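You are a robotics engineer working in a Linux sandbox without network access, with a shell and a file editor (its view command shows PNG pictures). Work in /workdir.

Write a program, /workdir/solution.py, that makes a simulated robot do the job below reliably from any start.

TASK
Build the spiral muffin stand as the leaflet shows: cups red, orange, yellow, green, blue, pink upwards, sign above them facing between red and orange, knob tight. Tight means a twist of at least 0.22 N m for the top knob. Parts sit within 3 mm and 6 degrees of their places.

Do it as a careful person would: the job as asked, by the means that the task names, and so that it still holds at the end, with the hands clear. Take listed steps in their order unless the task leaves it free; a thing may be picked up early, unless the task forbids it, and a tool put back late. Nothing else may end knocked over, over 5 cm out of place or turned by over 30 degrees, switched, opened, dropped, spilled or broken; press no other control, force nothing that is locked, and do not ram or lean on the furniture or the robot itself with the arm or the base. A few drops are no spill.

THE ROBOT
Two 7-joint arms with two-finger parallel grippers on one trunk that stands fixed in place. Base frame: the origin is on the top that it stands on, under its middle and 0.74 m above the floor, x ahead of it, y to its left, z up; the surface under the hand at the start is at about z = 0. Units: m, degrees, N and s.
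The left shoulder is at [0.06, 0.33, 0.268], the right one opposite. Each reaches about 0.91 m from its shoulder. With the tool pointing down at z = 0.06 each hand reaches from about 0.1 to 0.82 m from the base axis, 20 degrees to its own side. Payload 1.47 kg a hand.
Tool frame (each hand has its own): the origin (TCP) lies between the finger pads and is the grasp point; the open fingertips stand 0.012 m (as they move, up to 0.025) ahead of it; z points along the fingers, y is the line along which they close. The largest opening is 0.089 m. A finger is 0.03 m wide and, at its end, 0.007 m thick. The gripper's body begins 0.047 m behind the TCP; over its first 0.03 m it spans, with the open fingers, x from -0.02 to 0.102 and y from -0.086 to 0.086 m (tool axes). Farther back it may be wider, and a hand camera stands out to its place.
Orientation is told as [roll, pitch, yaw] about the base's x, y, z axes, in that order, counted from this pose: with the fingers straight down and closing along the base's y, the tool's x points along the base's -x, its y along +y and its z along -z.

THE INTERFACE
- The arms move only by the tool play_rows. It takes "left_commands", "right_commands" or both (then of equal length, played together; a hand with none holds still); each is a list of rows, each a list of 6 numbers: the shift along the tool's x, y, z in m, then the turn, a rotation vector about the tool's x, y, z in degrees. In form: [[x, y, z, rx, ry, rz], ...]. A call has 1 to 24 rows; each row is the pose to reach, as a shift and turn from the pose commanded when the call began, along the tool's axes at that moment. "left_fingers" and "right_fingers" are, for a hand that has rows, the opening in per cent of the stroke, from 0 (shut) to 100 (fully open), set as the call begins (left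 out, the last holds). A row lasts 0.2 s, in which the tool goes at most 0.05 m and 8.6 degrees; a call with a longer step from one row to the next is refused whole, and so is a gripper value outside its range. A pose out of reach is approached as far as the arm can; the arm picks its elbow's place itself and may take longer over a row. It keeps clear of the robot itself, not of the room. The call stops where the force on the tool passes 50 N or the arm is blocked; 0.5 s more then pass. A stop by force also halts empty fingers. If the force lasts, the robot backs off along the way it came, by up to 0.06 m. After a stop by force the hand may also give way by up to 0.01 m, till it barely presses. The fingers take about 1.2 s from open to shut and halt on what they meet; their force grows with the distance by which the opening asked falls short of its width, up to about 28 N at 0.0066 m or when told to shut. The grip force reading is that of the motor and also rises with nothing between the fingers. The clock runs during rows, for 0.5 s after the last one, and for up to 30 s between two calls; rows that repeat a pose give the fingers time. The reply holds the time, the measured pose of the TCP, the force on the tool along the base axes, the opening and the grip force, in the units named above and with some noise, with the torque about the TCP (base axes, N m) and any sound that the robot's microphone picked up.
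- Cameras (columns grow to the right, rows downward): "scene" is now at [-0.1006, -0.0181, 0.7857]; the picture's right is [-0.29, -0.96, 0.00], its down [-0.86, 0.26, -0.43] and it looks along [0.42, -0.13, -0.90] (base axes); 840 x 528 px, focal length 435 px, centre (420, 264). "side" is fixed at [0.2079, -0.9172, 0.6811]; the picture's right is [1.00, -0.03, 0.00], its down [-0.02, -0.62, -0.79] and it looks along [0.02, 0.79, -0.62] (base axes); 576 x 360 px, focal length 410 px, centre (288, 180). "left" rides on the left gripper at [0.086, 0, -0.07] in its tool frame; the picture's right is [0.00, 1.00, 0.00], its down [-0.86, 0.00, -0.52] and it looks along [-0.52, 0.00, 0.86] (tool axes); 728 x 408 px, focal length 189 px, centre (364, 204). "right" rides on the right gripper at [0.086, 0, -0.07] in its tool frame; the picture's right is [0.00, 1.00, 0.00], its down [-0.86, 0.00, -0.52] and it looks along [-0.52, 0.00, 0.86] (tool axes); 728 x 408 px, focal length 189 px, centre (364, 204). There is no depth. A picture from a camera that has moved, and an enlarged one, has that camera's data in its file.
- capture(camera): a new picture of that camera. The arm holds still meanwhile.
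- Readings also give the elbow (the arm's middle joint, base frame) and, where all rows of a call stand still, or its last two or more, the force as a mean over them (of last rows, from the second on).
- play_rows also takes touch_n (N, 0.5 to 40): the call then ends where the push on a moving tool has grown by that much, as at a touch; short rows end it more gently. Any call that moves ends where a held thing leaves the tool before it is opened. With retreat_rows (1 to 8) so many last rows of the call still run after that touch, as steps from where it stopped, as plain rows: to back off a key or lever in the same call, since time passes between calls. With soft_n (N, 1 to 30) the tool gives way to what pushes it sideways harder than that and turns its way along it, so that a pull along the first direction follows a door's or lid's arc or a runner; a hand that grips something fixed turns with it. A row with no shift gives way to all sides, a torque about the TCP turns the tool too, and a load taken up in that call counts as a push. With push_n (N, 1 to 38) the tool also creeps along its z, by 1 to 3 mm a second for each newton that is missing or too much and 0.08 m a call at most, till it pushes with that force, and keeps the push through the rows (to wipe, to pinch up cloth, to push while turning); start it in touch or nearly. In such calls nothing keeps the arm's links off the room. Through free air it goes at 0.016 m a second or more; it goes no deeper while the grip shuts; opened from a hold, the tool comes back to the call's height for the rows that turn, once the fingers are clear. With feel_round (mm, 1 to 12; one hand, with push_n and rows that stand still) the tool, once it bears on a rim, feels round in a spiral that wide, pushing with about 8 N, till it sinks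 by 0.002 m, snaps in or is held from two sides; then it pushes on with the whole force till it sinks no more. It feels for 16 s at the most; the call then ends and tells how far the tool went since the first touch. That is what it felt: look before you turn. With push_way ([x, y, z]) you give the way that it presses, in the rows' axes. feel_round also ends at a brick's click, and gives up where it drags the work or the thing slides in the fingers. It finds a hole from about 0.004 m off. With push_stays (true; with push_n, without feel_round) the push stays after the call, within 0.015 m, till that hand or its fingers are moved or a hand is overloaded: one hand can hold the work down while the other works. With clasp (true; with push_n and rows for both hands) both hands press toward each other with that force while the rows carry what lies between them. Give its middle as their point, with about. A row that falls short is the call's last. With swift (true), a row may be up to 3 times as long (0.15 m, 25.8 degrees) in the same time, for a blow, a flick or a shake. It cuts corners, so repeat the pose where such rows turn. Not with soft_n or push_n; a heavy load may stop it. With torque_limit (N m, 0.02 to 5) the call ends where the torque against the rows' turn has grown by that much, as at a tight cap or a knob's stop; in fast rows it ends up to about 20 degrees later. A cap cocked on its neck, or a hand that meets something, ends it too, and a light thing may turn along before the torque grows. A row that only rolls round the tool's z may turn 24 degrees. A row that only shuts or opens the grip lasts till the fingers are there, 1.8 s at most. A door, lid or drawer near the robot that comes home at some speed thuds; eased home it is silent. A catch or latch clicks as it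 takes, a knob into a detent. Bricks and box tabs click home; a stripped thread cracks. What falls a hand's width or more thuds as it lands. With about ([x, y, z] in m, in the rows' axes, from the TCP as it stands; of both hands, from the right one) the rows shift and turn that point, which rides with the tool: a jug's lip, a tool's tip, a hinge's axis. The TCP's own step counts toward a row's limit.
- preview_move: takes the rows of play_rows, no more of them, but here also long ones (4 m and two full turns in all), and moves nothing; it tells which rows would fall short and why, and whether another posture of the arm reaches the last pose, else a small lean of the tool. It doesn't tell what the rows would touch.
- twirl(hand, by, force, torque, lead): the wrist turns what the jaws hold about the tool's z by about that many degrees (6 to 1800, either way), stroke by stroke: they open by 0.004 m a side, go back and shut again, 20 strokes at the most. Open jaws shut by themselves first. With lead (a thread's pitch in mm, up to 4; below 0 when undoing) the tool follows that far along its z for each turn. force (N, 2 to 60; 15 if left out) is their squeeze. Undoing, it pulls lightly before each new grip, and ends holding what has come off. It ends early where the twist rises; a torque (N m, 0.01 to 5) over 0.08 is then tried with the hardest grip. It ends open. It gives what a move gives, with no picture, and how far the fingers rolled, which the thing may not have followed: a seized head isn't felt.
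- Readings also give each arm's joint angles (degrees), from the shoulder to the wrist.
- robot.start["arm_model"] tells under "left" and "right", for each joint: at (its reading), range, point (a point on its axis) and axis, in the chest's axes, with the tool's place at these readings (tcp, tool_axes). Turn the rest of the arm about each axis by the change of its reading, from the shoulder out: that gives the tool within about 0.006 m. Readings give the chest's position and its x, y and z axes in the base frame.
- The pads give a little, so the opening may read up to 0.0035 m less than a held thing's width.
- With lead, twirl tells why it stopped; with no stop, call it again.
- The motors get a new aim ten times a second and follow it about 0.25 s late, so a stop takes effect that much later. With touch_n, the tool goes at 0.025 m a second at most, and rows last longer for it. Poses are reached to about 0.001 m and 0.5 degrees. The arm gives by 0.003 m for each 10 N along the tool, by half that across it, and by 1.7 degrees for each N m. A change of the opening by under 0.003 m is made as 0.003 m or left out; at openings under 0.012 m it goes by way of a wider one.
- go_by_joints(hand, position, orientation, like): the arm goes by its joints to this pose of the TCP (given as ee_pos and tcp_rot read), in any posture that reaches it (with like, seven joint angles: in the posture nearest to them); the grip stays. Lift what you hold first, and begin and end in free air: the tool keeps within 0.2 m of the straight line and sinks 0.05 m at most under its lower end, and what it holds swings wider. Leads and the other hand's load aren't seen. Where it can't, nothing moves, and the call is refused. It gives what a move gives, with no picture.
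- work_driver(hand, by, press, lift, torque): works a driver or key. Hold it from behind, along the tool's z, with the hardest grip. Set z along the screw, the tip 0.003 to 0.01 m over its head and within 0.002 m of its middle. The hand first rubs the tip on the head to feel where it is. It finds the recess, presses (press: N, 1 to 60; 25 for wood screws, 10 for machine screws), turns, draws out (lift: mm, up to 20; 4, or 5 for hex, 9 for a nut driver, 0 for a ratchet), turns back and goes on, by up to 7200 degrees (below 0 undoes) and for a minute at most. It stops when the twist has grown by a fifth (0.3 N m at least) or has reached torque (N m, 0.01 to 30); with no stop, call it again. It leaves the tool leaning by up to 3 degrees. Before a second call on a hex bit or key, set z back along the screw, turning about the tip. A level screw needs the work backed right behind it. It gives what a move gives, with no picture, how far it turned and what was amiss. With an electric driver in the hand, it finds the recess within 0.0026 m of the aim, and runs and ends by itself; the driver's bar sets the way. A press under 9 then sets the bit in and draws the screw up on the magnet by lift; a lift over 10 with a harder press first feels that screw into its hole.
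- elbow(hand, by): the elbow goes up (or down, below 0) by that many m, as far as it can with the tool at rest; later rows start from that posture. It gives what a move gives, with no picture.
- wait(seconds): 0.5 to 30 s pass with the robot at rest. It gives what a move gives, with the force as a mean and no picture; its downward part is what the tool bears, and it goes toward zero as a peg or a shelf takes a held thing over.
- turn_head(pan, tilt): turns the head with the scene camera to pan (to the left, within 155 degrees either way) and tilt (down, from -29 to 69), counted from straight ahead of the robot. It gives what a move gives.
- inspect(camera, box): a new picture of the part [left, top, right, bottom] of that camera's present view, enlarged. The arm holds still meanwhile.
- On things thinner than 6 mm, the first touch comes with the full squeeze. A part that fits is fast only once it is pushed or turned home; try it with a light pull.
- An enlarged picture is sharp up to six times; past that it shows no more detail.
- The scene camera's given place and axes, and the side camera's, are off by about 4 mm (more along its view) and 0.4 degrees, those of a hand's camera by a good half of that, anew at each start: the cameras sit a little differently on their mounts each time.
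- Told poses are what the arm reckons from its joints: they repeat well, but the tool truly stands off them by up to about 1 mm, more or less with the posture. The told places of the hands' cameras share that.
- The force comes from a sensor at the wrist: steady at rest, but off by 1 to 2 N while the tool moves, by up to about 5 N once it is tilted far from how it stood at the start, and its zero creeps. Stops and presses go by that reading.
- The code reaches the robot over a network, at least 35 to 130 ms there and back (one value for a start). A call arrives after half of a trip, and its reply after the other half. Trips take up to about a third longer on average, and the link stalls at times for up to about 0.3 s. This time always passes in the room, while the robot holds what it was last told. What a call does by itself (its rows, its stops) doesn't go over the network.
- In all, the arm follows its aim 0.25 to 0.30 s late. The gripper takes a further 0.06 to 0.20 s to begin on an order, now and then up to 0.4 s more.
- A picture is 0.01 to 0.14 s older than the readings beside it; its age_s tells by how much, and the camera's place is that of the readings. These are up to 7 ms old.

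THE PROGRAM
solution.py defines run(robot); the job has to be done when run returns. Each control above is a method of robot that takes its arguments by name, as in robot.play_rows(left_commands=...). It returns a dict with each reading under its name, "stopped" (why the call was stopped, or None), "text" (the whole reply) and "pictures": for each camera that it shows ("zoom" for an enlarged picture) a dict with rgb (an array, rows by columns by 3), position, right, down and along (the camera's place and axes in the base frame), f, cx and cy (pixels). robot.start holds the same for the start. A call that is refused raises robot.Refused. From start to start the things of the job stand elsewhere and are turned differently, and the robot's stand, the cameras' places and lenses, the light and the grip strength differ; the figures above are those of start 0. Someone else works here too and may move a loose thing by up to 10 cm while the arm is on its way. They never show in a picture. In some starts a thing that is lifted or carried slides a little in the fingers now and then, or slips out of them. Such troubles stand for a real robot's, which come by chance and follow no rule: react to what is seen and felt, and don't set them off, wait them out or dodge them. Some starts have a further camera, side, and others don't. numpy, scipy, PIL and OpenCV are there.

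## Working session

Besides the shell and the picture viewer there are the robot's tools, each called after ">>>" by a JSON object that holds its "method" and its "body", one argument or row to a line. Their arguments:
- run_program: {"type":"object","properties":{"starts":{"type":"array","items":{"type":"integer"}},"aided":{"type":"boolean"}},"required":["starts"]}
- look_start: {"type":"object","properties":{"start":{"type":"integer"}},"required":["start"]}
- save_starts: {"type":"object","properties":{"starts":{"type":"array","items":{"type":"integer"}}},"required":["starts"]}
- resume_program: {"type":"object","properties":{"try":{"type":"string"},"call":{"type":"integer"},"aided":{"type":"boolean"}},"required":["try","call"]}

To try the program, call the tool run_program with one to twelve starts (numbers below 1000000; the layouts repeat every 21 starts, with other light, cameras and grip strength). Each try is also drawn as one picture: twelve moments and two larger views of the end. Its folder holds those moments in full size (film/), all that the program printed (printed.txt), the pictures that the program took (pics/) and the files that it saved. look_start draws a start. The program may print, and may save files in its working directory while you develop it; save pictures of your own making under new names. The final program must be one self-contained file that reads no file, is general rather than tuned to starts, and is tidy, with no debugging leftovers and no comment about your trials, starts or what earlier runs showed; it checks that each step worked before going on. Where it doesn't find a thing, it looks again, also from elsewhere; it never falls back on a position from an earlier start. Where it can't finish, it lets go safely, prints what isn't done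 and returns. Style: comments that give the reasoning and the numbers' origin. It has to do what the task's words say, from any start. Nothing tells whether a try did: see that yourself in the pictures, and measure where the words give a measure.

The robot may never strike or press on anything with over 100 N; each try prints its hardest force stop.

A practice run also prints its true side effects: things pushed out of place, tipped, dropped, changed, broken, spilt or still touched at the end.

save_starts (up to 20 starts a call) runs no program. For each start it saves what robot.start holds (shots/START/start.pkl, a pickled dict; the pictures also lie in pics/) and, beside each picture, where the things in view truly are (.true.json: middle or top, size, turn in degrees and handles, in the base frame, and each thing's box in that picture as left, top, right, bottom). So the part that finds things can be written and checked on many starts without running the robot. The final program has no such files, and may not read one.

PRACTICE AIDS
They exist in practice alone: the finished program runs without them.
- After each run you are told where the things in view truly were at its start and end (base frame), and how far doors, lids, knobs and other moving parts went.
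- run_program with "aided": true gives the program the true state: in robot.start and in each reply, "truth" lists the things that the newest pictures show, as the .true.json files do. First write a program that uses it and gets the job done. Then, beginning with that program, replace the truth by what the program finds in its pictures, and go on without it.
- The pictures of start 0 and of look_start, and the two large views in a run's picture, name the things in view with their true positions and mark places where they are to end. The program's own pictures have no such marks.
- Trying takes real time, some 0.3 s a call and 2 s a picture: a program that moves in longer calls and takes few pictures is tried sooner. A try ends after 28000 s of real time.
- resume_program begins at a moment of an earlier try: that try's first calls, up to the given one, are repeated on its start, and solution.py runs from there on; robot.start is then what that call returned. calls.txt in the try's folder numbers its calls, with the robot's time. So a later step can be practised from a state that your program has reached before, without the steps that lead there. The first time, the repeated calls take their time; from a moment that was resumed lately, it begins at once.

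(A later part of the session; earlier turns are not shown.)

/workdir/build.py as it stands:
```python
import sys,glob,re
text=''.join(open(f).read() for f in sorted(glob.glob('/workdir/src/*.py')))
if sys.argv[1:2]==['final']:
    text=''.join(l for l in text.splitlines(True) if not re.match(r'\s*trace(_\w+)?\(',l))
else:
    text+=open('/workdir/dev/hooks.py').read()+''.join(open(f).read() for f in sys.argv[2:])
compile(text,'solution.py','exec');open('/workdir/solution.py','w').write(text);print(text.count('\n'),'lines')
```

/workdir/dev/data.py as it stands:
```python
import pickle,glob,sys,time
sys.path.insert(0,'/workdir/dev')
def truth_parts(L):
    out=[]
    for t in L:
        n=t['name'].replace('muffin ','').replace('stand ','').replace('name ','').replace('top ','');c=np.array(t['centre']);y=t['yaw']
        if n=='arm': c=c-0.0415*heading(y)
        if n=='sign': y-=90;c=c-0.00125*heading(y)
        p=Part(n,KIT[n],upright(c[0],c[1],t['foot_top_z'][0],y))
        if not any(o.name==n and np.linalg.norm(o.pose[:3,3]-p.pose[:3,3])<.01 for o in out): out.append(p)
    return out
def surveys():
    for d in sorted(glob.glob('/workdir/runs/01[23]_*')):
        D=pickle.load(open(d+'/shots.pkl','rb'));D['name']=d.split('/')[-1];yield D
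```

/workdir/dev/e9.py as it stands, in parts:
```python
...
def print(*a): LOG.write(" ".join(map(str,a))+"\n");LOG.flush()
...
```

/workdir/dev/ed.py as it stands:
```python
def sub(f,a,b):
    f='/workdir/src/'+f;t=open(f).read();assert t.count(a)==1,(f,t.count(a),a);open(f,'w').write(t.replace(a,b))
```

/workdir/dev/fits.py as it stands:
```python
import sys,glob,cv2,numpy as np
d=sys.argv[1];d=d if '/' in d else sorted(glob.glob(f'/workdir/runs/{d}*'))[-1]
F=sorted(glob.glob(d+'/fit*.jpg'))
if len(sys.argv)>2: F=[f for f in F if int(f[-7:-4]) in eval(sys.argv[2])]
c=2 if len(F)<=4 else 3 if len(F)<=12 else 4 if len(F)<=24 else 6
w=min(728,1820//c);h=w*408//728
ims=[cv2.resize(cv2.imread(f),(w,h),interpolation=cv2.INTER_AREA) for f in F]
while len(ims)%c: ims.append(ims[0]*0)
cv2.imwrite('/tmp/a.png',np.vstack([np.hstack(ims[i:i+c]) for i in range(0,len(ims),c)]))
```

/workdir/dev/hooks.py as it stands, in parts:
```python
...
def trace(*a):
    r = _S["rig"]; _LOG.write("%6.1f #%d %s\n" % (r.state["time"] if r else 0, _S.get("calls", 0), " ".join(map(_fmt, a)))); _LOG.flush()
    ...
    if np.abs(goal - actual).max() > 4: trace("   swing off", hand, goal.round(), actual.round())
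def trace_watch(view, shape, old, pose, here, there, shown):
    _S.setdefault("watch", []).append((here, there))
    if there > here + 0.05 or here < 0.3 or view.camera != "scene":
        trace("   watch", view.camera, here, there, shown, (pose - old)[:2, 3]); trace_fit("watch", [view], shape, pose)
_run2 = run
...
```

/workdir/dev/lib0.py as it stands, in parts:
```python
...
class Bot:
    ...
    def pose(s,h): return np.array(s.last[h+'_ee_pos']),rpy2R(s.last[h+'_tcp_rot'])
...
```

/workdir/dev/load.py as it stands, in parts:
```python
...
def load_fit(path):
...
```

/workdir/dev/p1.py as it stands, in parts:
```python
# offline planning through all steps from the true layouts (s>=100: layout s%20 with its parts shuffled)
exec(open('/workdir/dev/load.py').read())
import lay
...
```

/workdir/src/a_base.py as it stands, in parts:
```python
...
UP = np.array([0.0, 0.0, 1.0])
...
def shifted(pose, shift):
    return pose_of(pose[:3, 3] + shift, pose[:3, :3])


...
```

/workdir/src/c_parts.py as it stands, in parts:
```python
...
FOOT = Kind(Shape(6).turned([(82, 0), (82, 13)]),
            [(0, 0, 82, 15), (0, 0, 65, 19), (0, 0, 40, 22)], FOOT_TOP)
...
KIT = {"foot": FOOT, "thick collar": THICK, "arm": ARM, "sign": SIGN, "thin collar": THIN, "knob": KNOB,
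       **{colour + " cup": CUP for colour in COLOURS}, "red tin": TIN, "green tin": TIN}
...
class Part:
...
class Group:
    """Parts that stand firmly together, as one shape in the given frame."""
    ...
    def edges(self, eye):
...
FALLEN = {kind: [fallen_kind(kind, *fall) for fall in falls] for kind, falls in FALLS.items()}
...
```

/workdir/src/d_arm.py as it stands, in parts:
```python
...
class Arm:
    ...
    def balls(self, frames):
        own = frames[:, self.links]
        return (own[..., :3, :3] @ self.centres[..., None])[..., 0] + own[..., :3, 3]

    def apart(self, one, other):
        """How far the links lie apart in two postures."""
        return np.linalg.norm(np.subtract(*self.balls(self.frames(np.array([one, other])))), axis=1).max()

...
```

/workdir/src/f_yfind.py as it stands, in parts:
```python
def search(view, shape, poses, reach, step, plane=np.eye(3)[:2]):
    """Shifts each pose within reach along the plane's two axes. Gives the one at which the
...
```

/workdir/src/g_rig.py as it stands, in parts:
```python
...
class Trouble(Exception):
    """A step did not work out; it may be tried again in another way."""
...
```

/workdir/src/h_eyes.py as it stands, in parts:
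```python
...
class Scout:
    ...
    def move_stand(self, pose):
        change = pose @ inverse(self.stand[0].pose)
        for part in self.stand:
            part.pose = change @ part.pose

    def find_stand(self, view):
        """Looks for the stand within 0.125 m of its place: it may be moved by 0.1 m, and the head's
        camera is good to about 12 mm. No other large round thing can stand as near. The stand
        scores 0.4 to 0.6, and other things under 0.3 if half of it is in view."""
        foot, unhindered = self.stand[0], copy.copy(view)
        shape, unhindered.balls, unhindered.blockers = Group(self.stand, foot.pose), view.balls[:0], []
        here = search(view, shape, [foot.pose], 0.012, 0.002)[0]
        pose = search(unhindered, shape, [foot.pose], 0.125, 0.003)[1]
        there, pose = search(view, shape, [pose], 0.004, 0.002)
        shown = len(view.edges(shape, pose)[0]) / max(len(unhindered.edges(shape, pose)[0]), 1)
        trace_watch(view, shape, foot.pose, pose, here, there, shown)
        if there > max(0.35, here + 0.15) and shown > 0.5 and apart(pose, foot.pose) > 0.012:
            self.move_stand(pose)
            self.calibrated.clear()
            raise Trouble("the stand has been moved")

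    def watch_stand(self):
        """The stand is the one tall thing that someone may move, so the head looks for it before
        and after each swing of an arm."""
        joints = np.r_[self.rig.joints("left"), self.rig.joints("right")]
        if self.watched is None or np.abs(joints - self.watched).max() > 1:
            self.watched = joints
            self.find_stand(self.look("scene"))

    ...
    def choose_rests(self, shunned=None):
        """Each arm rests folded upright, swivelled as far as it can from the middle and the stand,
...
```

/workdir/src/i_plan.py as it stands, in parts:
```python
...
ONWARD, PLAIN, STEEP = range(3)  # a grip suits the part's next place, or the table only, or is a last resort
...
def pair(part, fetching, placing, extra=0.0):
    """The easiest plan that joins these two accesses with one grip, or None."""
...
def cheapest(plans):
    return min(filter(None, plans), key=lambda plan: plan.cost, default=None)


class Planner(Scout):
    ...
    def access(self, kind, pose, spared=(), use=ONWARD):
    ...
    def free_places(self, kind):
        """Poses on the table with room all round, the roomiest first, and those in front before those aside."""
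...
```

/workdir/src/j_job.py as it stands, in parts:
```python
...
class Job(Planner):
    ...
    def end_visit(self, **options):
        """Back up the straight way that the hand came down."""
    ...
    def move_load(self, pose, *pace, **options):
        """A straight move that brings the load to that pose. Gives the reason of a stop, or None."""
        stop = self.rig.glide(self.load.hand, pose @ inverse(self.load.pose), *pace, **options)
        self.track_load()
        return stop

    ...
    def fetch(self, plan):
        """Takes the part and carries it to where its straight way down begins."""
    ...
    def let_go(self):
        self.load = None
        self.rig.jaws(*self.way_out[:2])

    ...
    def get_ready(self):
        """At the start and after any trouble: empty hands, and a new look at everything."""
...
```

```bash
cd /workdir; (nohup python dev/p1.py "[1,10,18,0,2,4,6,7,8,9,11,13,15,17,19]" > /tmp/p1a.txt 2>&1 &); grep -v route runs/027_start1/log.txt | awk '/#392/{f=1} f' | cut -c1-190 | head -70
```

```text
 530.0 #392 PLAN arm left 5.041 <62.2 214.3 0.0 y-134.0 l0.0> grasp [0.1069 -0.6063 -0.788]
 539.2 #396    swing off right [-21 7 21 62 9 115 44] [-17 7 16 62 10 115 43]
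 545.6 #400    swing off left [65 -51 -33 104 -14 120 44] [61 -49 -33 104 -12 120 41]
 547.1 #401    swing off left [105 -67 -50 128 -21 108 66] [100 -62 -49 128 -18 106 61]
 550.9 #404    swing off left [126 -97 -84 164 -48 105 84] [125 -90 -83 164 -46 100 80]
 550.9 #407 locate arm <60.8 214.1 0.0 y-134.1 l0.0> 0.8708 moved [1.06 -0.83 0.00 mm 0.00 0.00 -0.07] 
 553.2 #409 locate arm <60.9 214.2 0.0 y-134.2 l0.0> 0.845 moved [-0.12 -0.02 0.00 mm 0.00 0.00 -0.15] 
 557.5 #411 gripped 0.0295 27.6 [0.1 0.4 0.3] off [0.19 -0.17 0.46 mm 0.01 -0.20 0.15]
 560.9 #413    swing off left [153 -94 -65 147 -31 104 99] [150 -86 -65 148 -28 100 93]
 566.9 #419 in hand arm [0.06 -0.45 -0.19 mm -0.02 0.03 -0.00] 0.7031 0.0295 
 569.7 #420 TROUBLE something is in the way of the arm
 580.1 #427   run 0.0003717 [0.1 0.2 1] [-0.08 0.02 0.05] touch
 600.3 #442 stock 2 views; missing [] errors []
 600.3 #442 PLAN arm left 1.728 <479.3 161.9 0.0 y-121.3 l0.0> grasp [0.1069 -0.6063 -0.788]
 621.5 #453 locate arm <478.3 159.4 0.0 y-121.9 l0.0> 0.7967 moved [2.71 0.39 0.00 mm 0.00 0.00 -0.59] 
 623.8 #455 locate arm <478.5 159.1 0.0 y-122.0 l0.0> 0.7748 moved [0.14 0.33 0.00 mm 0.00 0.00 -0.15] 
 628.0 #457 gripped 0.0295 28 [0.3 0.4 0.2] off [0.42 -0.37 0.16 mm 0.10 -0.00 -0.00]
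 634.4 #464 in hand arm [0.14 0.34 -0.79 mm 0.01 -0.07 -0.06] 0.6369 0.0295 
 637.1 #465 TROUBLE something is in the way of the arm
 648.3 #472   run 0.0009792 [0.4 -0.1 0.5] [0.07 -0.01 -0.05] touch
 656.3 #478    REFUSED swing left [-8 -46 1 115 0 104 14] [-14 -74 -6 122 -7 116 -1]
 670.8 #491 stock 2 views; missing [] errors []
 670.8 #491 PLAN arm left 1.663 <478.9 -40.1 0.0 y-61.0 l0.0> grasp [0.3957 -0.4716 -0.788]
 689.2 #498    swing off left [3 7 10 89 25 87 38] [-2 6 14 89 25 87 38]
 690.9 #502 locate arm <476.8 -42.1 0.0 y-61.5 l0.0> 0.8406 moved [0.74 -2.82 0.00 mm 0.00 0.00 -0.52] 
 693.8 #504 locate arm <477.0 -41.8 0.0 y-61.6 l0.0> 0.8634 moved [-0.16 0.38 0.00 mm 0.00 0.00 -0.09] 
 698.0 #506 gripped 0.0295 27.6 [0 -0.1 1.2] off [-0.71 0.08 -0.36 mm 0.14 -0.10 0.05]
 704.6 #513 in hand arm [0.01 0.12 -0.41 mm -0.02 0.13 -0.04] 0.7542 0.0295 
 707.7 #515 in hand arm [0.17 -0.16 -0.58 mm 0.05 -15.60 -0.36] 0.6689 0.0293 
 707.7 #515 line up arm [1.59 1.44 -0.31 mm 0.00 0.00 0.02] 0.8844 0.8765
 712.3 #518   run 0.2434 [-0.6 0.4 0.6] [-0.01 -0.01 0.11] touch
 712.3 #518 TROUBLE the arm has missed the post
 724.1 #526   run 0.002473 [0.2 0.3 0.7] [-0.05 -0.01 0.02] touch
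 728.4 #529    swing off left [17 8 -1 92 11 90 24] [20 9 -5 92 12 90 24]
 734.3 #532    swing off left [-9 -68 6 97 2 136 16] [49 -59 12 96 -6 138 71]
 747.8 #544 stock 2 views; missing [] errors []
 747.8 #544 PLAN arm left 2.071 <519.6 77.4 0.0 y-123.0 l0.0> grasp [0.4716 -0.3957 -0.788]
 769.7 #556 locate arm <519.8 79.3 0.0 y-123.4 l0.0> 0.8522 moved [-1.66 -0.85 0.00 mm 0.00 0.00 -0.40] 
 772.7 #558 locate arm <520.2 79.6 0.0 y-123.4 l0.0> 0.8772 moved [-0.50 0.12 0.00 mm 0.00 0.00 0.00] 
 776.9 #560 gripped 0.0295 27.6 [0.5 0.2 1.1] off [-0.29 0.13 0.45 mm 0.09 0.10 -0.01]
 778.5 #561    STOP play_rows stopped in row 4 (left hand): the held thing left the tool; the commanded pose is now the measured one
 778.5 #561 TROUBLE the arm slipped out of the fingers
 789.5 #568    swing off left [2 -54 -19 91 -21 124 -6] [-55 -42 -12 93 3 117 -44]
 853.5 #613 stock 10 views; missing ['arm'] errors []
 864.0 #619 seat arm [-0.10 0.06 -1.39 mm 0.00 -0.07 -0.45] 0.1623 
 872.0 #623    swing off right [-3 3 5 66 -2 111 54] [-20 3 23 67 -3 111 54]
 876.7 #627 seat arm [-0.04 -0.07 -1.54 mm -0.00 0.03 -0.73] 0.1842 
 876.7 #627 TROUBLE the arm is not to be seen
 881.7 #630    swing off right [-3 3 5 66 -2 111 54] [5 3 -3 66 -2 111 54]
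 953.5 #677 stock 10 views; missing ['arm'] errors []
 962.9 #683 seat arm [-0.08 0.02 -1.44 mm 0.00 -0.12 -0.93] 0.152 
 970.3 #687    swing off right [-3 3 5 66 -2 111 54] [-19 4 23 66 -3 112 55]
 974.3 #691 seat arm [-0.03 -0.12 -1.17 mm -0.00 0.02 -0.87] 0.1541 
 974.3 #691 TROUBLE the arm is not to be seen
 979.6 #694    swing off right [-2 3 5 66 -2 111 54] [6 3 -3 66 -1 111 54]
 984.3 #696 END real 1133 s
 984.3 #696 watch here min/med 0.3888 0.5453 gain max 0.09326
```

```bash
cd /workdir; cat > dev/s2.py <<'E'

_run4 = run
def run(robot):
    global Job
    J = Job(robot)
    try:
        J.get_ready()
        for name, fi in (("thick collar", 0), ("arm", 0), ("red cup", 0), ("knob", 0), ("thin collar", 0)):
            f = FALLEN[KIT[name]][fi]; plans = []; J.choose_rests()
            part = max((p for p in J.loose if p.name == name and not p.kind.fallen), key=lambda p: p.pose[0, 3])
            fetching = J.access(part.kind, part.pose, [part], STEEP)
            for place in J.free_places(f)[:60]:
                target = shifted(place @ f.fallen.pose, 0.012 * UP)
                if p := pair(part, fetching, J.access(part.kind, target, use=STEEP)): plans.append((p, place))
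                if len(plans) > 5: break
            if not plans: trace("no plan", name); continue
            plan, place = min(plans, key=lambda p: p[0].cost)
            J.fetch(plan); J.move_load(plan.target); J.let_go(); J.end_visit()
            J.room.parts.append(Part(name, f, place)); J.upset.add(name); trace("LAID", name, place)
    except Exception: trace(traceback.format_exc()); print("EXC", traceback.format_exc()[-300:]); return
    Job = lambda robot: J
    put_on = J.put_on
    def stop():
        if not any(p.kind.fallen for p in J.loose): J.todo.clear(); raise Trouble("enough")
        put_on()
    J.put_on = stop
    _run4(robot)
E
python build.py dev dev/s2.py
```

```text
2157 lines
```

>>> {"method": "run_program", "body": {
  "starts": [4]
}}

```text
start 4: the program ran to its end; ended at 715 s after 404 calls; force stops 0; side effects: none; picture: runs/035_start4/film.png
truly, at the start (base frame, m): stand foot middle [0.287, 0.136, 0.122], turned -88.0 degrees; thick collar middle [0.192, 0.287, 0.009], turned -58.0 degrees; stand arm middle [0.127, -0.001, 0.013], turned 110.0 degrees; red muffin cup middle [0.303, -0.206, 0.014], turned -101.0 degrees; stand arm middle [0.457, 0.252, 0.013], turned 98.0 degrees; orange muffin cup middle [0.452, 0.419, 0.014], turned 89.0 degrees; stand arm middle [0.45, 0.109, 0.013], turned -20.0 degrees; yellow muffin cup middle [0.527, -0.187, 0.014], turned 62.0 degrees; stand arm middle [0.225, -0.079, 0.013], turned -50.0 degrees; green muffin cup middle [0.281, 0.281, 0.014], turned -54.0 degrees; stand arm middle [0.145, -0.205, 0.013], turned -108.0 degrees; blue muffin cup middle [0.223, -0.193, 0.014], turned -90.0 degrees; stand arm middle [0.091, 0.175, 0.013], turned 24.0 degrees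; pink muffin cup middle [0.368, 0.414, 0.014], turned -72.0 degrees; name sign middle [0.506, -0.068, 0.013], turned -134.0 degrees; thin collar middle [0.435, 0.025, 0.004], turned -117.0 degrees
truly, at the end (base frame, m): stand foot middle [0.287, 0.136, 0.122], turned -88.0 degrees; thick collar middle [0.32, -0.199, 0.009], turned -178.0 degrees; stand arm middle [0.127, -0.001, 0.013], turned 110.0 degrees; red muffin cup middle [0.547, -0.342, 0.014], turned -133.0 degrees; stand arm middle [0.457, 0.252, 0.013], turned 98.0 degrees; orange muffin cup middle [0.452, 0.419, 0.014], turned 89.0 degrees; stand arm middle [0.45, 0.109, 0.013], turned -20.0 degrees; yellow muffin cup middle [0.527, -0.187, 0.014], turned 62.0 degrees; stand arm middle [0.225, -0.079, 0.013], turned -50.0 degrees; green muffin cup middle [0.281, 0.281, 0.014], turned -54.0 degrees; stand arm middle [0.145, -0.205, 0.013], turned -108.0 degrees; blue muffin cup middle [0.223, -0.193, 0.014], turned -90.0 degrees; stand arm middle [0.091, 0.175, 0.013], turned 24.0 degrees; pink muffin cup middle [0.368, 0.414, 0.014], turned -72.0 degrees; name sign middle [0.506, -0.068, 0.013], turned -134.0 degrees; thin collar middle [0.374, -0.079, 0.004], turned 135.0 degrees
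The muffin stand is built.
```

```bash
cd /workdir; cut -c1-260 runs/035_start4/log.txt | grep -vE "route|swing off|spiral"; cat /tmp/p1a.txt
```

```text
  20.8 #16    watch left 0.6875 0.6849 1 [-0.003 0]
  35.5 #34 calibrate left <287.3 135.6 0.0 y-28.7 l0.0> [957.16 901.48 840.97 mm 0.97 0.93 0.91] [1.55 -0.54 4.70 mm -0.15 0.09 -0.04]
  52.1 #49    watch right 0.6638 0.6638 1 [0 -0.002]
  68.9 #67 calibrate right <286.0 137.3 0.0 y-28.6 l0.0> [922.46 836.90 932.98 mm 0.93 0.93 0.89] [-1.24 -1.86 4.51 mm 0.42 0.05 0.16]
 118.7 #97 stock 7 views; missing [] errors [] fallen []
 118.7 #97 PLAN thick collar left 4.195 <192.9 286.7 0.0 y0.1 l0.0> grasp [-0.6157 0 -0.788]
 164.2 #108    watch scene 0 0.8155 0.3309 [-0.0183 0.1017]
 164.2 #110 locate thick collar <192.4 286.9 0.0 y63.3 l0.0> 0.9766 moved [-0.05 0.52 0.00 mm 0.00 0.00 3.21] 
 167.0 #112 locate thick collar <192.6 286.5 0.0 y62.3 l0.0> 0.9902 moved [-0.31 -0.32 0.00 mm 0.00 0.00 -1.03] 
 171.7 #114 gripped 0.0359 27.7 [-0.4 0.1 0.5] off [-0.24 0.19 -0.14 mm -0.09 0.00 -0.11]
 173.1 #116    watch scene 0 0.7367 0.3086 [-0.0204 0.1006]
 195.4 #130 LAID thick collar <400.0 -120.0 0.0 y-120.0 l0.0>
 195.4 #130 no plan arm
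 195.4 #130 PLAN red cup right 1.662 <302.9 -203.7 0.0 y0.0 l0.0> grasp [-0.6157 0 -0.788]
 215.2 #144 locate red cup <301.8 -204.2 0.0 y0.0 l0.0> 0.8106 moved [-1.03 -0.51 0.00 mm 0.00 0.00 0.00] 
 217.5 #146 locate red cup <302.1 -204.0 0.0 y0.0 l0.0> 0.7994 moved [0.25 0.21 0.00 mm 0.00 0.00 0.00] 
 222.6 #148 gripped 0.0566 27.1 [0 -1.2 4.1] off [0.08 -0.33 -0.68 mm -0.25 0.00 -0.32]
 237.6 #159 LAID red cup <560.0 -320.0 0.0 y-120.0 l0.0>
 237.6 #159 PLAN knob left 1.627 <316.2 -5.8 0.0 y0.0 l0.0> grasp [-0.6157 0 -0.788]
 260.9 #174 locate knob <316.5 -6.1 0.0 y-90.0 l0.0> 0.6993 moved [0.30 0.30 0.00 mm 0.00 0.00 0.00] 
 263.2 #176 locate knob <316.8 -5.9 0.0 y-90.0 l0.0> 0.6714 moved [-0.26 0.24 0.00 mm 0.00 0.00 0.00] 
 267.7 #178 gripped 0.0335 27.9 [-0.7 -0.2 0.8] off [0.24 0.07 -0.73 mm 0.18 0.20 0.24]
 279.6 #188 LAID knob <400.0 -240.0 0.0 y-120.0 l0.0>
 279.6 #188 PLAN thin collar right 2.025 <435.0 25.8 0.0 y-0.1 l0.0> grasp [-0.5 0 -0.866]
 298.0 #202 locate thin collar <434.0 26.6 0.0 y4.2 l0.0> 0.6754 moved [-0.94 0.77 0.00 mm 0.00 0.00 4.28] 
 301.4 #204 locate thin collar <433.8 26.7 0.0 y4.1 l0.0> 0.4641 moved [-0.25 0.16 0.00 mm 0.00 0.00 -0.11] 
 305.9 #206 gripped 0.03 27.4 [0.9 -1.2 0.7] off [-0.14 -0.12 0.60 mm 0.19 0.20 -0.02]
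 318.1 #216 LAID thin collar <320.0 -160.0 0.0 y-60.0 l0.0>
 357.3 #237 stock 3 views; missing [] errors [] fallen [('knob', 1, '<388.6 -243.0 0.0 y-109.6 l0.0>'), ('thick collar', 0, '<397.9 -117.0 0.0 y53.7 l0.0>'), ('thin collar', 0, '<319.0 -157.3 0.0 y128.8 l0.0>')]
 357.3 #237 PLAN knob left 1.459 <388.6 -243.0 0.0 y-109.6 l0.0> grasp [0.309 0 -0.9511]
 401.9 #249 locate knob <388.8 -245.2 0.0 y-110.2 l0.0> 0.8636 moved [1.99 1.02 0.00 mm 0.00 0.00 -0.63] 
 403.8 #251 locate knob <388.9 -245.3 0.0 y-109.7 l0.0> 0.7636 moved [0.05 0.11 0.00 mm 0.00 0.00 0.52] 
 408.6 #253 gripped 0.0335 27.5 [-0.4 0.2 0.3] off [-0.04 -0.24 0.26 mm 0.07 -0.00 0.21]
 427.9 #265   run 0.009119 [0.2 -0.2 1.3] [0.06 -0.04 -0.05] touch
 449.3 #283 stock 2 views; missing [] errors [] fallen [('thick collar', 0, '<397.9 -117.5 0.0 y53.5 l0.0>'), ('thin collar', 0, '<319.1 -158.1 0.0 y127.5 l0.0>')]
 449.3 #283 PLAN thick collar left 1.046 <397.9 -117.5 0.0 y53.5 l0.0> grasp [0.1392 0 -0.9903]
 491.6 #294 locate thick collar <397.4 -117.8 0.0 y54.0 l0.0> 0.9 moved [-0.57 0.23 0.00 mm 0.00 0.00 0.47] 
 493.4 #296 locate thick collar <397.3 -117.7 0.0 y54.1 l0.0> 0.8824 moved [0.00 0.16 0.00 mm 0.00 0.00 0.16] 
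 498.3 #298 gripped 0.0347 28.1 [-0.2 0.1 0.8] off [-0.21 0.09 -0.54 mm -0.01 -0.10 -0.08]
 508.0 #305   run 0.00765 [0.3 -0.2 1.5] [-0.01 -0.04 0] touch
 540.4 #324 stock 3 views; missing [] errors [] fallen [('thin collar', 0, '<319.4 -158.0 0.0 y130.6 l0.0>')]
 540.4 #324 PLAN thin collar left 1.108 <319.4 -158.0 0.0 y130.6 l0.0> grasp [0.309 0 -0.9511]
 584.3 #336 locate thin collar <318.0 -157.7 0.0 y124.6 l0.0> 0.6702 moved [1.13 0.85 0.00 mm 0.00 0.00 -5.97] 
 587.1 #338 locate thin collar <318.0 -157.6 0.0 y125.2 l0.0> 0.6927 moved [0.08 -0.01 0.00 mm 0.00 0.00 0.56] 
 591.8 #340 gripped 0.0289 27.9 [0.3 -0.3 1.1] off [-0.03 0.16 0.47 mm 0.01 0.10 0.35]
 603.9 #349   run 0.003361 [0.4 -0.5 1] [0 -0.03 -0.03] touch
 636.7 #368 stock 3 views; missing [] errors [] fallen []
 636.7 #368 PLAN thick collar left 1.723 <408.1 -221.0 0.0 y20.2 l0.0> grasp [-0.5332 -0.3078 -0.788]
 682.8 #381 locate thick collar <408.6 -223.4 0.0 y16.4 l0.0> 0.9906 moved [-0.35 -2.40 0.00 mm 0.00 0.00 -3.82] 
 685.5 #383 locate thick collar <408.0 -223.9 0.0 y13.3 l0.0> 0.9366 moved [-0.62 -0.27 0.00 mm 0.00 0.00 -3.04] 
 689.6 #385 gripped 0.0359 27.7 [0.2 0.1 0.8] off [0.31 -0.30 -0.31 mm 0.26 -0.00 0.33]
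 696.0 #391 TROUBLE enough
 706.8 #398   run 5.938e-07 [0 -0.4 1.7] [0 -0.06 -0.01] touch
 715.2 #404 END real 1170 s
 715.2 #404 watch here min/med 0 0.532 gain max 0.8155
1 shift [ 0.03 25.  ]
1 thiL3 armL1 armL2 armL2 armR2 armL3 [armbL3] armL1 redL2 [knoL4] oraL2 [sigR3] yelL1 greL2 [bluR5] bluL2 pinL2 sigL1 thiL2 knoR2 292s
10 thiR2 armR2 armL2 armL2 armL1 armL3 [armbR3] armL2 redL2 oraL2 yelL1 greL2 bluL1 pinL2 sigL1 [thiL5] thiL1 knoR2 198s
18 thiL2 armR1 armL2 armR1 armR2 armL2 [armbR5] armR1 redL1 oraR2 yelR1 [thiL4] greR1 bluL1 pinR1 sigL1 thiR1 knoR2 159s
0 thiL3 armR2 armR2 armR2 armR2 armR2 armR5 redL2 oraL1 yelR1 greR2 bluL2 pinR1 sigL1 thiR2 knoL2 149s
2 thiR1 armR4 armR2 armR2 armR1 armR2 armL2 redR2 oraL1 yelR1 greR1 bluR3 pinR1 sigR2 thiL1 knoR2 125s
4 thiL3 armL2 armL2 armL2 armL2 armL2 armL3 redL1 oraL2 yelR1 greL2 bluL2 pinL1 sigL1 thiR1 knoR2 88s
6 thiL3 armL2 armL1 armL1 armL2 armL2 armL2 redL1 oraL1 yelL2 greL2 bluL2 pinL2 sigL1 thiR1 knoR2 111s
7 thiL2 armL4 armL2 armL2 armR2 armL2 armL2 redL1 oraL2 yelL1 greL2 bluL3 pinL1 sigR1 thiL2 knoR2 102s
```

```bash
cd /workdir; python - <<'E'
import pickle,glob
for f in sorted(glob.glob('runs/035_start4/fit*.pkl')):
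    D=pickle.load(open(f,'rb'));print(f[-7:-4],D['tag'],end='; ')
E
python dev/fits.py 035 "[22,25,26,27]"
```

```text
001 watch; 007 calibrate; 008 watch; 014 calibrate; 022 watch; 023 locate thick collar; 024 locate thick collar; 025 watch; 026 locate red cup; 027 locate red cup; 028 locate knob; 029 locate knob; 030 locate thin collar; 031 locate thin collar; 035 locate knob; 036 locate knob; 039 locate thick collar; 040 locate thick collar; 044 locate thin collar; 045 locate thin collar; 049 locate thick collar; 050 locate thick collar; 
```

```bash
cd /workdir; python dev/fits.py 035 "[22,33,35,44]"
```

```text
(no output)
```

View /tmp/a.png

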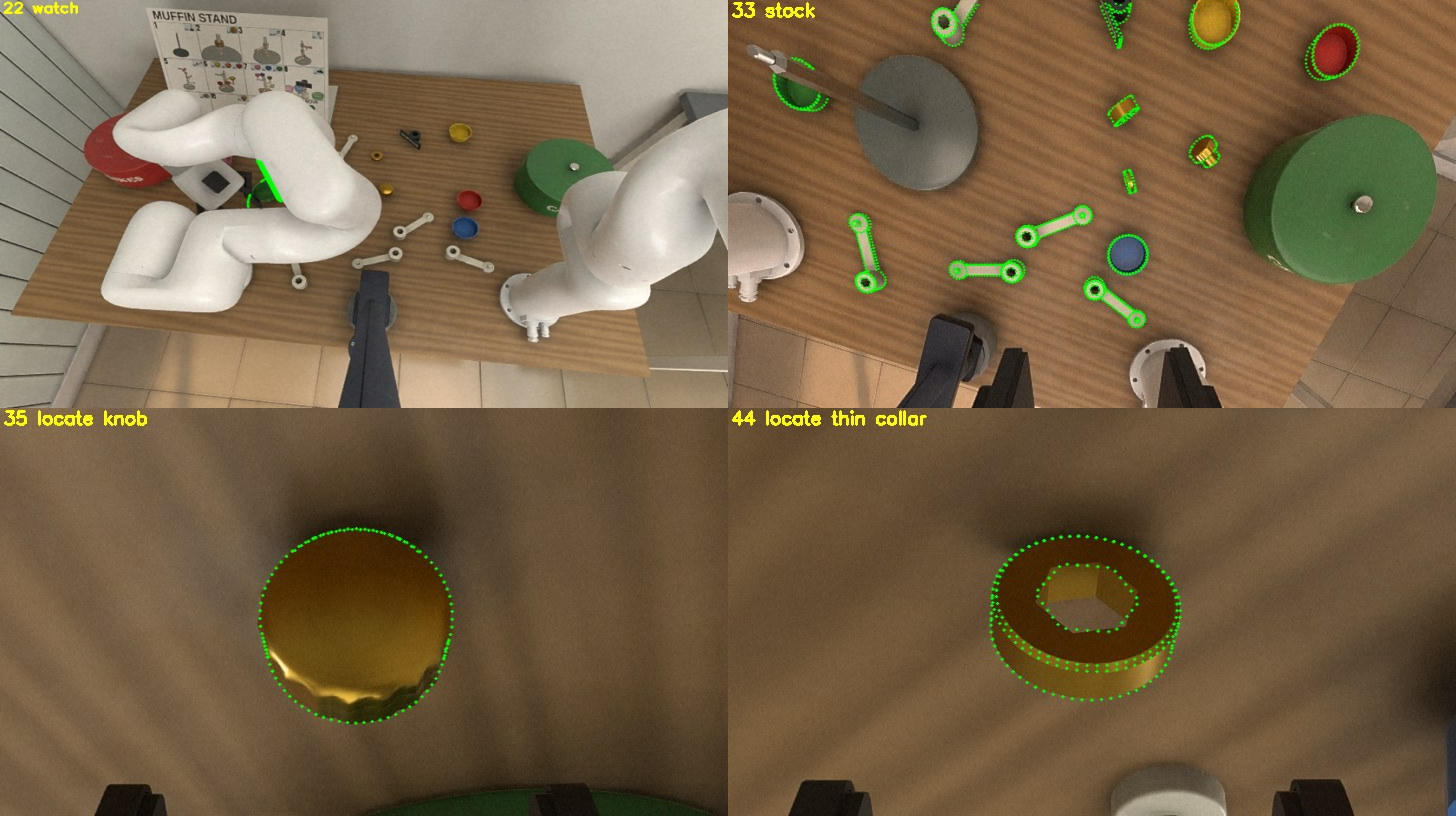

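```bash
cd /workdir; cat > /tmp/t3.py <<'E'
exec(open('/workdir/dev/load.py').read())
import glob,re
for d in sorted(glob.glob('runs/02[1-7]*')+glob.glob('runs/03*')):
    try: L=[l for l in open(d+'/log.txt') if '   watch ' in l]
    except: continue
    F=[f for f in sorted(glob.glob(d+'/fit*.pkl')) if pickle.load(open(f,'rb'))['tag']=='watch']
    for l,f in zip(L,F):
        if 'scene' not in l: continue
        D=load_fit(f);v=D['views'][0];a=search(v,D['shape'],[D['pose']],0.002,0.002)[0];n=len(v.edges(D['shape'],D['pose'])[0])
        v.balls=v.balls+(0,0,0,0,0,0.008);b=search(v,D['shape'],[D['pose']],0.002,0.002)[0];m=len(v.edges(D['shape'],D['pose'])[0])
        print(f[5:-4],' '.join(l.split()[4:]),'| n',len(D['shape'].members),'grown %.2f (%.2f) rim %.2f %d'%(b,m/max(n,1),search(v,FOOT.shape,[D['pose']],0.004,0.002)[0],len(v.edges(FOOT.shape,D['pose'])[0])))
E
python /tmp/t3.py
```

```text
027_start10/fit015 0 0 0.0212 [0.036 -0.078] | n 2 grown 0.00 (0.00) rim 0.00 0
027_start10/fit138 0 0.03134 0.1837 [0.063 -0.097] | n 17 grown 0.04 (0.50) rim 0.00 18
027_start10/fit149 0 0.02835 0.1825 [0.056 -0.091] | n 17 grown 0.01 (0.42) rim 0.00 15
027_start10/fit160 0 0.03333 0.1839 [0.056 -0.094] | n 17 grown 0.01 (0.47) rim 0.00 17
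027_start10/fit171 0 0.03847 0.162 [0.054 -0.091] | n 17 grown 0.02 (0.41) rim 0.00 11
027_start10/fit182 0 0.04165 0.1615 [0.056 -0.09] | n 17 grown 0.03 (0.42) rim 0.00 11
027_start12/fit002 0.08691 0.3709 0.7225 [-0.151 -0.055] | n 2 grown 0.18 (0.51) rim 0.00 45
027_start28/fit045 0 0 0.006824 [-0.03 -0.024] | n 6 grown 0.00 (0.00) rim 0.00 0
027_start28/fit048 0 0.3264 0.02142 [-0.077 -0.062] | n 6 grown 0.00 (0.54) rim 0.00 19
027_start28/fit130 0 0.04064 0.1049 [-0.103 -0.129] | n 17 grown 0.00 (0.45) rim 0.17 23
027_start28/fit141 0 0.04449 0.1131 [-0.095 -0.128] | n 17 grown 0.02 (0.41) rim 0.00 16
027_start28/fit152 0 0.03893 0.4942 [0.104 -0.133] | n 17 grown 0.03 (0.61) rim 0.00 48
027_start28/fit163 0 0.03844 0.4769 [0.104 -0.128] | n 17 grown 0.04 (0.61) rim 0.00 47
027_start28/fit174 0 0.04089 0.1231 [-0.102 -0.133] | n 17 grown 0.02 (0.43) rim 0.22 22
027_start29/fit061 0.4162 0.473 0.9259 [-0.003 0] | n 8 grown 0.45 (0.91) rim 0.70 119
030_start0/fit015 0.07631 0.5014 1 [0.0294 0.064] | n 2 grown 0.50 (1.00) rim 0.85 130
031_start0/fit015 0 0.7574 0.318 [0.0193 0.0956] | n 2 grown 0.20 (0.22) rim 0.22 57
031_start0/fit016 0.2881 0.1007 0.3229 [0.0477 0.1209] | n 2 grown 0.11 (0.76) rim 0.00 0
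035_start4/fit022 0 0.8155 0.3309 [-0.0183 0.1017] | n 2 grown 0.00 (0.01) rim 0.00 4
035_start4/fit025 0 0.7367 0.3086 [-0.0204 0.1006] | n 2 grown 0.00 (0.01) rim 0.00 3
```

```bash
cd /workdir; cat > /tmp/e.py <<'E'
exec(open('/workdir/dev/ed.py').read())
t=open('/workdir/src/h_eyes.py').read()
a=t.index('    def find_stand(self, view):');b=t.index('    def watch_stand(self):')
sub('h_eyes.py',t[a:b],'''    def find_stand(self, view):
        """Looks for the stand within 0.125 m of its place: it may be moved by 0.1 m, and the head's
        camera is good to about 12 mm. The stand scores 0.4 to 0.6. Any long straight edge, such as an
        arm's outline, could pass for the post, so the foot's rim has to be there too."""
        foot, unhindered, view = self.stand[0], copy.copy(view), copy.copy(view)
        unhindered.balls, unhindered.blockers, view.balls = view.balls[:0], [], view.balls + (0, 0, 0, 0, 0, 0.006)
        shape = Group(self.stand, foot.pose)
        here = search(view, shape, [foot.pose], 0.012, 0.002)[0]
        pose = search(unhindered, shape, [foot.pose], 0.125, 0.003)[1]
        there, pose = search(view, shape, [pose], 0.004, 0.002)
        rim = search(view, FOOT.shape, [pose], 0.004, 0.002)[0]
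        shown = len(view.edges(shape, pose)[0]) / max(len(unhindered.edges(shape, pose)[0]), 1)
        trace_watch(view, shape, foot.pose, pose, here, there, shown, rim)
        if there > max(0.33, here + 0.15) and rim > 0.3 and shown > 0.4 and apart(pose, foot.pose) > 0.012:
            self.move_stand(pose)
            self.calibrated.clear()
            raise Trouble("the stand has been moved")

''')
t=open('/workdir/dev/hooks.py').read().replace('here, there, shown):','here, there, shown, rim):').replace('here, there, shown, (pose','here, there, shown, rim, (pose');open('/workdir/dev/hooks.py','w').write(t)
t=open('/workdir/dev/s2.py').read()
t=t.replace('(("thick collar", 0), ("arm", 0), ("red cup", 0), ("knob", 0), ("thin collar", 0))','(("arm", 0), ("arm", 1), ("arm", 0))')
t=t.replace('''            part = max((p for p in J.loose if p.name == name and not p.kind.fallen), key=lambda p: p.pose[0, 3])
            fetching = J.access(part.kind, part.pose, [part], STEEP)
''','''            fetchings = [(p, J.access(p.kind, p.pose, [p], STEEP)) for p in J.loose if p.name == name and not p.kind.fallen]
''').replace('''                if p := pair(part, fetching, J.access(part.kind, target, use=STEEP)): plans.append((p, place))''','''                placing = J.access(KIT[name], target, use=STEEP)
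                if p := cheapest(pair(*x, placing) for x in fetchings): plans.append((p, place))''')
open('/workdir/dev/s2.py','w').write(t)
E
python /tmp/e.py; python build.py dev dev/s2.py; cat /tmp/p1a.txt | tail -7
```

```text
2159 lines
10 thiR2 armR2 armL2 armL2 armL1 armL3 [armbR3] armL2 redL2 oraL2 yelL1 greL2 bluL1 pinL2 sigL1 [thiL5] thiL1 knoR2 198s
18 thiL2 armR1 armL2 armR1 armR2 armL2 [armbR5] armR1 redL1 oraR2 yelR1 [thiL4] greR1 bluL1 pinR1 sigL1 thiR1 knoR2 159s
0 thiL3 armR2 armR2 armR2 armR2 armR2 armR5 redL2 oraL1 yelR1 greR2 bluL2 pinR1 sigL1 thiR2 knoL2 149s
2 thiR1 armR4 armR2 armR2 armR1 armR2 armL2 redR2 oraL1 yelR1 greR1 bluR3 pinR1 sigR2 thiL1 knoR2 125s
4 thiL3 armL2 armL2 armL2 armL2 armL2 armL3 redL1 oraL2 yelR1 greL2 bluL2 pinL1 sigL1 thiR1 knoR2 88s
6 thiL3 armL2 armL1 armL1 armL2 armL2 armL2 redL1 oraL1 yelL2 greL2 bluL2 pinL2 sigL1 thiR1 knoR2 111s
7 thiL2 armL4 armL2 armL2 armR2 armL2 armL2 redL1 oraL2 yelL1 greL2 bluL3 pinL1 sigR1 thiL2 knoR2 102s
```

>>> {"method": "run_program", "body": {
  "starts": [11]
}}

```text
start 11: the program ran to its end; ended at 221 s after 133 calls; force stops 0; side effects: none; picture: runs/036_start11/film.png
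truly, at the start (base frame, m): stand foot middle [0.303, -0.075, 0.122], turned -90.0 degrees; thick collar middle [0.422, 0.115, 0.009], turned 172.0 degrees; stand arm middle [0.053, 0.127, 0.013], turned 66.0 degrees; red muffin cup middle [0.281, -0.311, 0.014], turned -106.0 degrees; stand arm middle [0.127, -0.151, 0.013], turned -72.0 degrees; orange muffin cup middle [0.443, 0.241, 0.014], turned -18.0 degrees; stand arm middle [0.219, 0.098, 0.013], turned 154.0 degrees; yellow muffin cup middle [0.323, -0.423, 0.014], turned -92.0 degrees; stand arm middle [0.471, -0.157, 0.013], turned -92.0 degrees; green muffin cup middle [0.157, 0.207, 0.014], turned -96.0 degrees; stand arm middle [0.136, -0.514, 0.013], turned -164.0 degrees; blue muffin cup middle [0.177, -0.378, 0.014], turned -95.0 degrees; stand arm middle [0.264, -0.223, 0.013], turned 174.0 degrees; pink muffin cup middle [0.336, 0.211, 0.014], turned -90.0 degrees; name sign middle [0.46, -0.278, 0.013], turned -111.0 degrees; thin collar middle [0.489, 0.144, 0.004], turned 51.0 degrees
truly, at the end (base frame, m): stand foot middle [0.303, -0.075, 0.122], turned -90.0 degrees; thick collar middle [0.422, 0.115, 0.009], turned 172.0 degrees; stand arm middle [0.053, 0.127, 0.013], turned 66.0 degrees; red muffin cup middle [0.281, -0.311, 0.014], turned -106.0 degrees; stand arm middle [0.127, -0.151, 0.013], turned -72.0 degrees; orange muffin cup middle [0.443, 0.241, 0.014], turned -18.0 degrees; stand arm middle [0.559, -0.197, 0.014], turned 88.0 degrees; yellow muffin cup middle [0.323, -0.423, 0.014], turned -92.0 degrees; stand arm middle [0.471, -0.157, 0.013], turned -92.0 degrees; green muffin cup middle [0.157, 0.207, 0.014], turned -96.0 degrees; stand arm middle [0.557, -0.383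, 0.014], turned 31.0 degrees; blue muffin cup middle [0.177, -0.378, 0.014], turned -95.0 degrees; stand arm middle [0.264, -0.223, 0.013], turned 174.0 degrees; pink muffin cup middle [0.336, 0.211, 0.014], turned -90.0 degrees; name sign middle [0.46, -0.278, 0.013], turned -111.0 degrees; thin collar middle [0.489, 0.144, 0.004], turned 51.0 degrees
EXC ~^^^^^^^^^^^^^^^^^^^^
  File "solution.py", line 1219, in travel
    self.follow_route(hand, joints, load)
    ~~~~~~~~~~~~~~~~~^^^^^^^^^^^^^^^^^^^^
  File "solution.py", line 1233, in follow_route
    raise NoWay(f"the {hand} arm found no free way")
<run_path>.NoWay: the left arm found no free way
```

```bash
cd /workdir; cut -c1-260 runs/036_start11/log.txt | grep -vE "route|swing off|spiral"; cat /tmp/p1a.txt | tail -7
```

```text
  16.6 #14    watch left 0.6421 0.6345 1 0.7888 [0.0061 -0.0071]
  32.8 #34 calibrate left <303.5 -74.4 0.0 y-29.7 l0.0> [914.75 934.04 914.21 mm 0.92 0.83 0.86] [-1.63 -0.11 -2.01 mm 0.16 -0.20 0.23]
  45.9 #46    watch right 0.6382 0.6382 1 0.7425 [-0.002 -0.002]
  60.2 #65 calibrate right <302.2 -74.9 0.0 y-29.0 l0.0> [863.45 884.30 903.10 mm 0.90 0.87 0.91] [-0.25 -0.72 1.53 mm -0.01 0.04 0.01]
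  63.3 #69 stock 2 views; missing [] errors [] fallen []
  63.3 #69 PLAN arm left 3.854 <256.9 80.0 0.0 y154.1 l0.0> grasp [-0 0.8192 -0.5736]
 105.1 #79 locate arm <257.1 80.2 0.0 y154.0 l0.0> 0.8135 moved [-0.11 -0.34 0.00 mm 0.00 0.00 -0.09] 
 107.1 #81 locate arm <256.6 80.2 0.0 y154.1 l0.0> 0.8364 moved [0.43 0.26 0.00 mm 0.00 0.00 0.17] 
 111.4 #83 gripped 0.03 27.6 [-0.3 0.1 0] off [0.41 -0.44 0.50 mm -0.22 0.10 0.37]
 123.9 #93 LAID arm <560.0 -240.0 0.0 y0.0 l0.0>
 123.9 #93 PLAN arm right 2.943 <176.9 -503.7 0.0 y-163.3 l0.0> grasp [-0 -0.8192 -0.5736]
 148.2 #109 locate arm <175.4 -502.5 0.0 y-163.6 l0.0> 0.7781 moved [1.06 -1.59 0.00 mm 0.00 0.00 -0.26] 
 150.2 #111 locate arm <175.1 -502.7 0.0 y-163.6 l0.0> 0.7575 moved [0.35 0.08 0.00 mm 0.00 0.00 -0.01] 
 154.3 #113 gripped 0.03 27.9 [0.5 0.3 0.5] off [-0.36 0.24 0.44 mm -0.20 -0.50 -0.07]
 169.1 #123 LAID arm <520.0 -400.0 0.0 y120.0 l0.0>
 169.1 #123 PLAN arm left 4.212 <113.4 -113.3 0.0 y-71.6 l0.0> grasp [-0 0.8192 -0.5736]
 220.7 #133 Traceback (most recent call last):
  File "solution.py", line 2150, in run
    J.fetch(plan); J.move_load(plan.target); J.let_go(); J.end_visit()
    ~~~~~~~^^^^^^
  File "solution.py", line 1731, in fetch
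    self.begin_visit(hand, plan.fetch_joints, part.pose @ plan.grasp, kind)
    ~~~~~~~~~~~~~~~~^^^^^^^^^^^^^^^^^^^^^^^^^^^^^^^^^^^^^^^^^^^^^^^^^^^^^^^
  File "solution.py", line 1674, in begin_visit
    self.travel(hand, joints, load)
    ~~~~~~~~~~~^^^^^^^^^^^^^^^^^^^^
  File "solution.py", line 1219, in travel
    ~~~~~~~~~~~~~~~~~^^^^^^^^^^^^^^^^^^^^
    raise NoWay(f"the {hand} arm found no free way")
<run_path>.NoWay: the left arm found no free way

2 thiR1 armR4 armR2 armR2 armR1 armR2 armL2 redR2 oraL1 yelR1 greR1 bluR3 pinR1 sigR2 thiL1 knoR2 125s
4 thiL3 armL2 armL2 armL2 armL2 armL2 armL3 redL1 oraL2 yelR1 greL2 bluL2 pinL1 sigL1 thiR1 knoR2 88s
6 thiL3 armL2 armL1 armL1 armL2 armL2 armL2 redL1 oraL1 yelL2 greL2 bluL2 pinL2 sigL1 thiR1 knoR2 111s
7 thiL2 armL4 armL2 armL2 armR2 armL2 armL2 redL1 oraL2 yelL1 greL2 bluL3 pinL1 sigR1 thiL2 knoR2 102s
8 thiR2 armR2 armR1 armL2 armL2 armR2 armR2 redR2 oraR2 yelR1 greR1 bluL2 pinR1 sigL2 [thiL4] thiR1 [knoR4] knoR1 118s
9 thiL2 armR3 armR2 armR2 armR1 armR2 armR2 redR2 oraR2 yelR2 greR1 bluR2 pinR1 sigR1 thiR2 knoL2 115s
11 thiL1 armR1 armL2 armR1 armR2 armL2 armR3 redL2 oraR1 yelR2 greR1 bluR2 pinR1 sigR1 thiR2 [knoL3] knoR1 122s
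```

```bash
cd /workdir; sed -i 's/(("arm", 0), ("arm", 1), ("arm", 0))/(("arm", 0), ("arm", 1))/' dev/s2.py; python build.py dev dev/s2.py
```

```text
2159 lines
```

>>> {"method": "run_program", "body": {
  "starts": [11]
}}

```text
start 11: the program ran to its end; ended at 444 s after 258 calls; force stops 0; side effects: none; picture: runs/037_start11/film.png
truly, at the start (base frame, m): stand foot middle [0.303, -0.075, 0.122], turned -90.0 degrees; thick collar middle [0.422, 0.115, 0.009], turned 172.0 degrees; stand arm middle [0.053, 0.127, 0.013], turned 66.0 degrees; red muffin cup middle [0.281, -0.311, 0.014], turned -106.0 degrees; stand arm middle [0.127, -0.151, 0.013], turned -72.0 degrees; orange muffin cup middle [0.443, 0.241, 0.014], turned -18.0 degrees; stand arm middle [0.219, 0.098, 0.013], turned 154.0 degrees; yellow muffin cup middle [0.323, -0.423, 0.014], turned -92.0 degrees; stand arm middle [0.471, -0.157, 0.013], turned -92.0 degrees; green muffin cup middle [0.157, 0.207, 0.014], turned -96.0 degrees; stand arm middle [0.136, -0.514, 0.013], turned -164.0 degrees; blue muffin cup middle [0.177, -0.378, 0.014], turned -95.0 degrees; stand arm middle [0.264, -0.223, 0.013], turned 174.0 degrees; pink muffin cup middle [0.336, 0.211, 0.014], turned -90.0 degrees; name sign middle [0.46, -0.278, 0.013], turned -111.0 degrees; thin collar middle [0.489, 0.144, 0.004], turned 51.0 degrees
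truly, at the end (base frame, m): stand foot middle [0.303, -0.075, 0.122], turned -90.0 degrees; thick collar middle [0.439, 0.08, 0.009], turned 179.0 degrees; stand arm middle [0.053, 0.127, 0.013], turned 66.0 degrees; red muffin cup middle [0.281, -0.311, 0.014], turned -106.0 degrees; stand arm middle [0.127, -0.151, 0.013], turned -72.0 degrees; orange muffin cup middle [0.443, 0.241, 0.014], turned -18.0 degrees; stand arm middle [0.523, -0.392, 0.013], turned 26.0 degrees; yellow muffin cup middle [0.323, -0.423, 0.014], turned -92.0 degrees; stand arm middle [0.471, -0.157, 0.013], turned -92.0 degrees; green muffin cup middle [0.157, 0.207, 0.014], turned -96.0 degrees; stand arm middle [0.191, 0.109, 0.013], turned 36.0 degrees; blue muffin cup middle [0.177, -0.378, 0.014], turned -95.0 degrees; stand arm middle [0.264, -0.223, 0.013], turned 174.0 degrees; pink muffin cup middle [0.336, 0.211, 0.014], turned -90.0 degrees; name sign middle [0.46, -0.278, 0.013], turned -111.0 degrees; thin collar middle [0.489, 0.144, 0.004], turned 51.0 degrees
The muffin stand is built.
```

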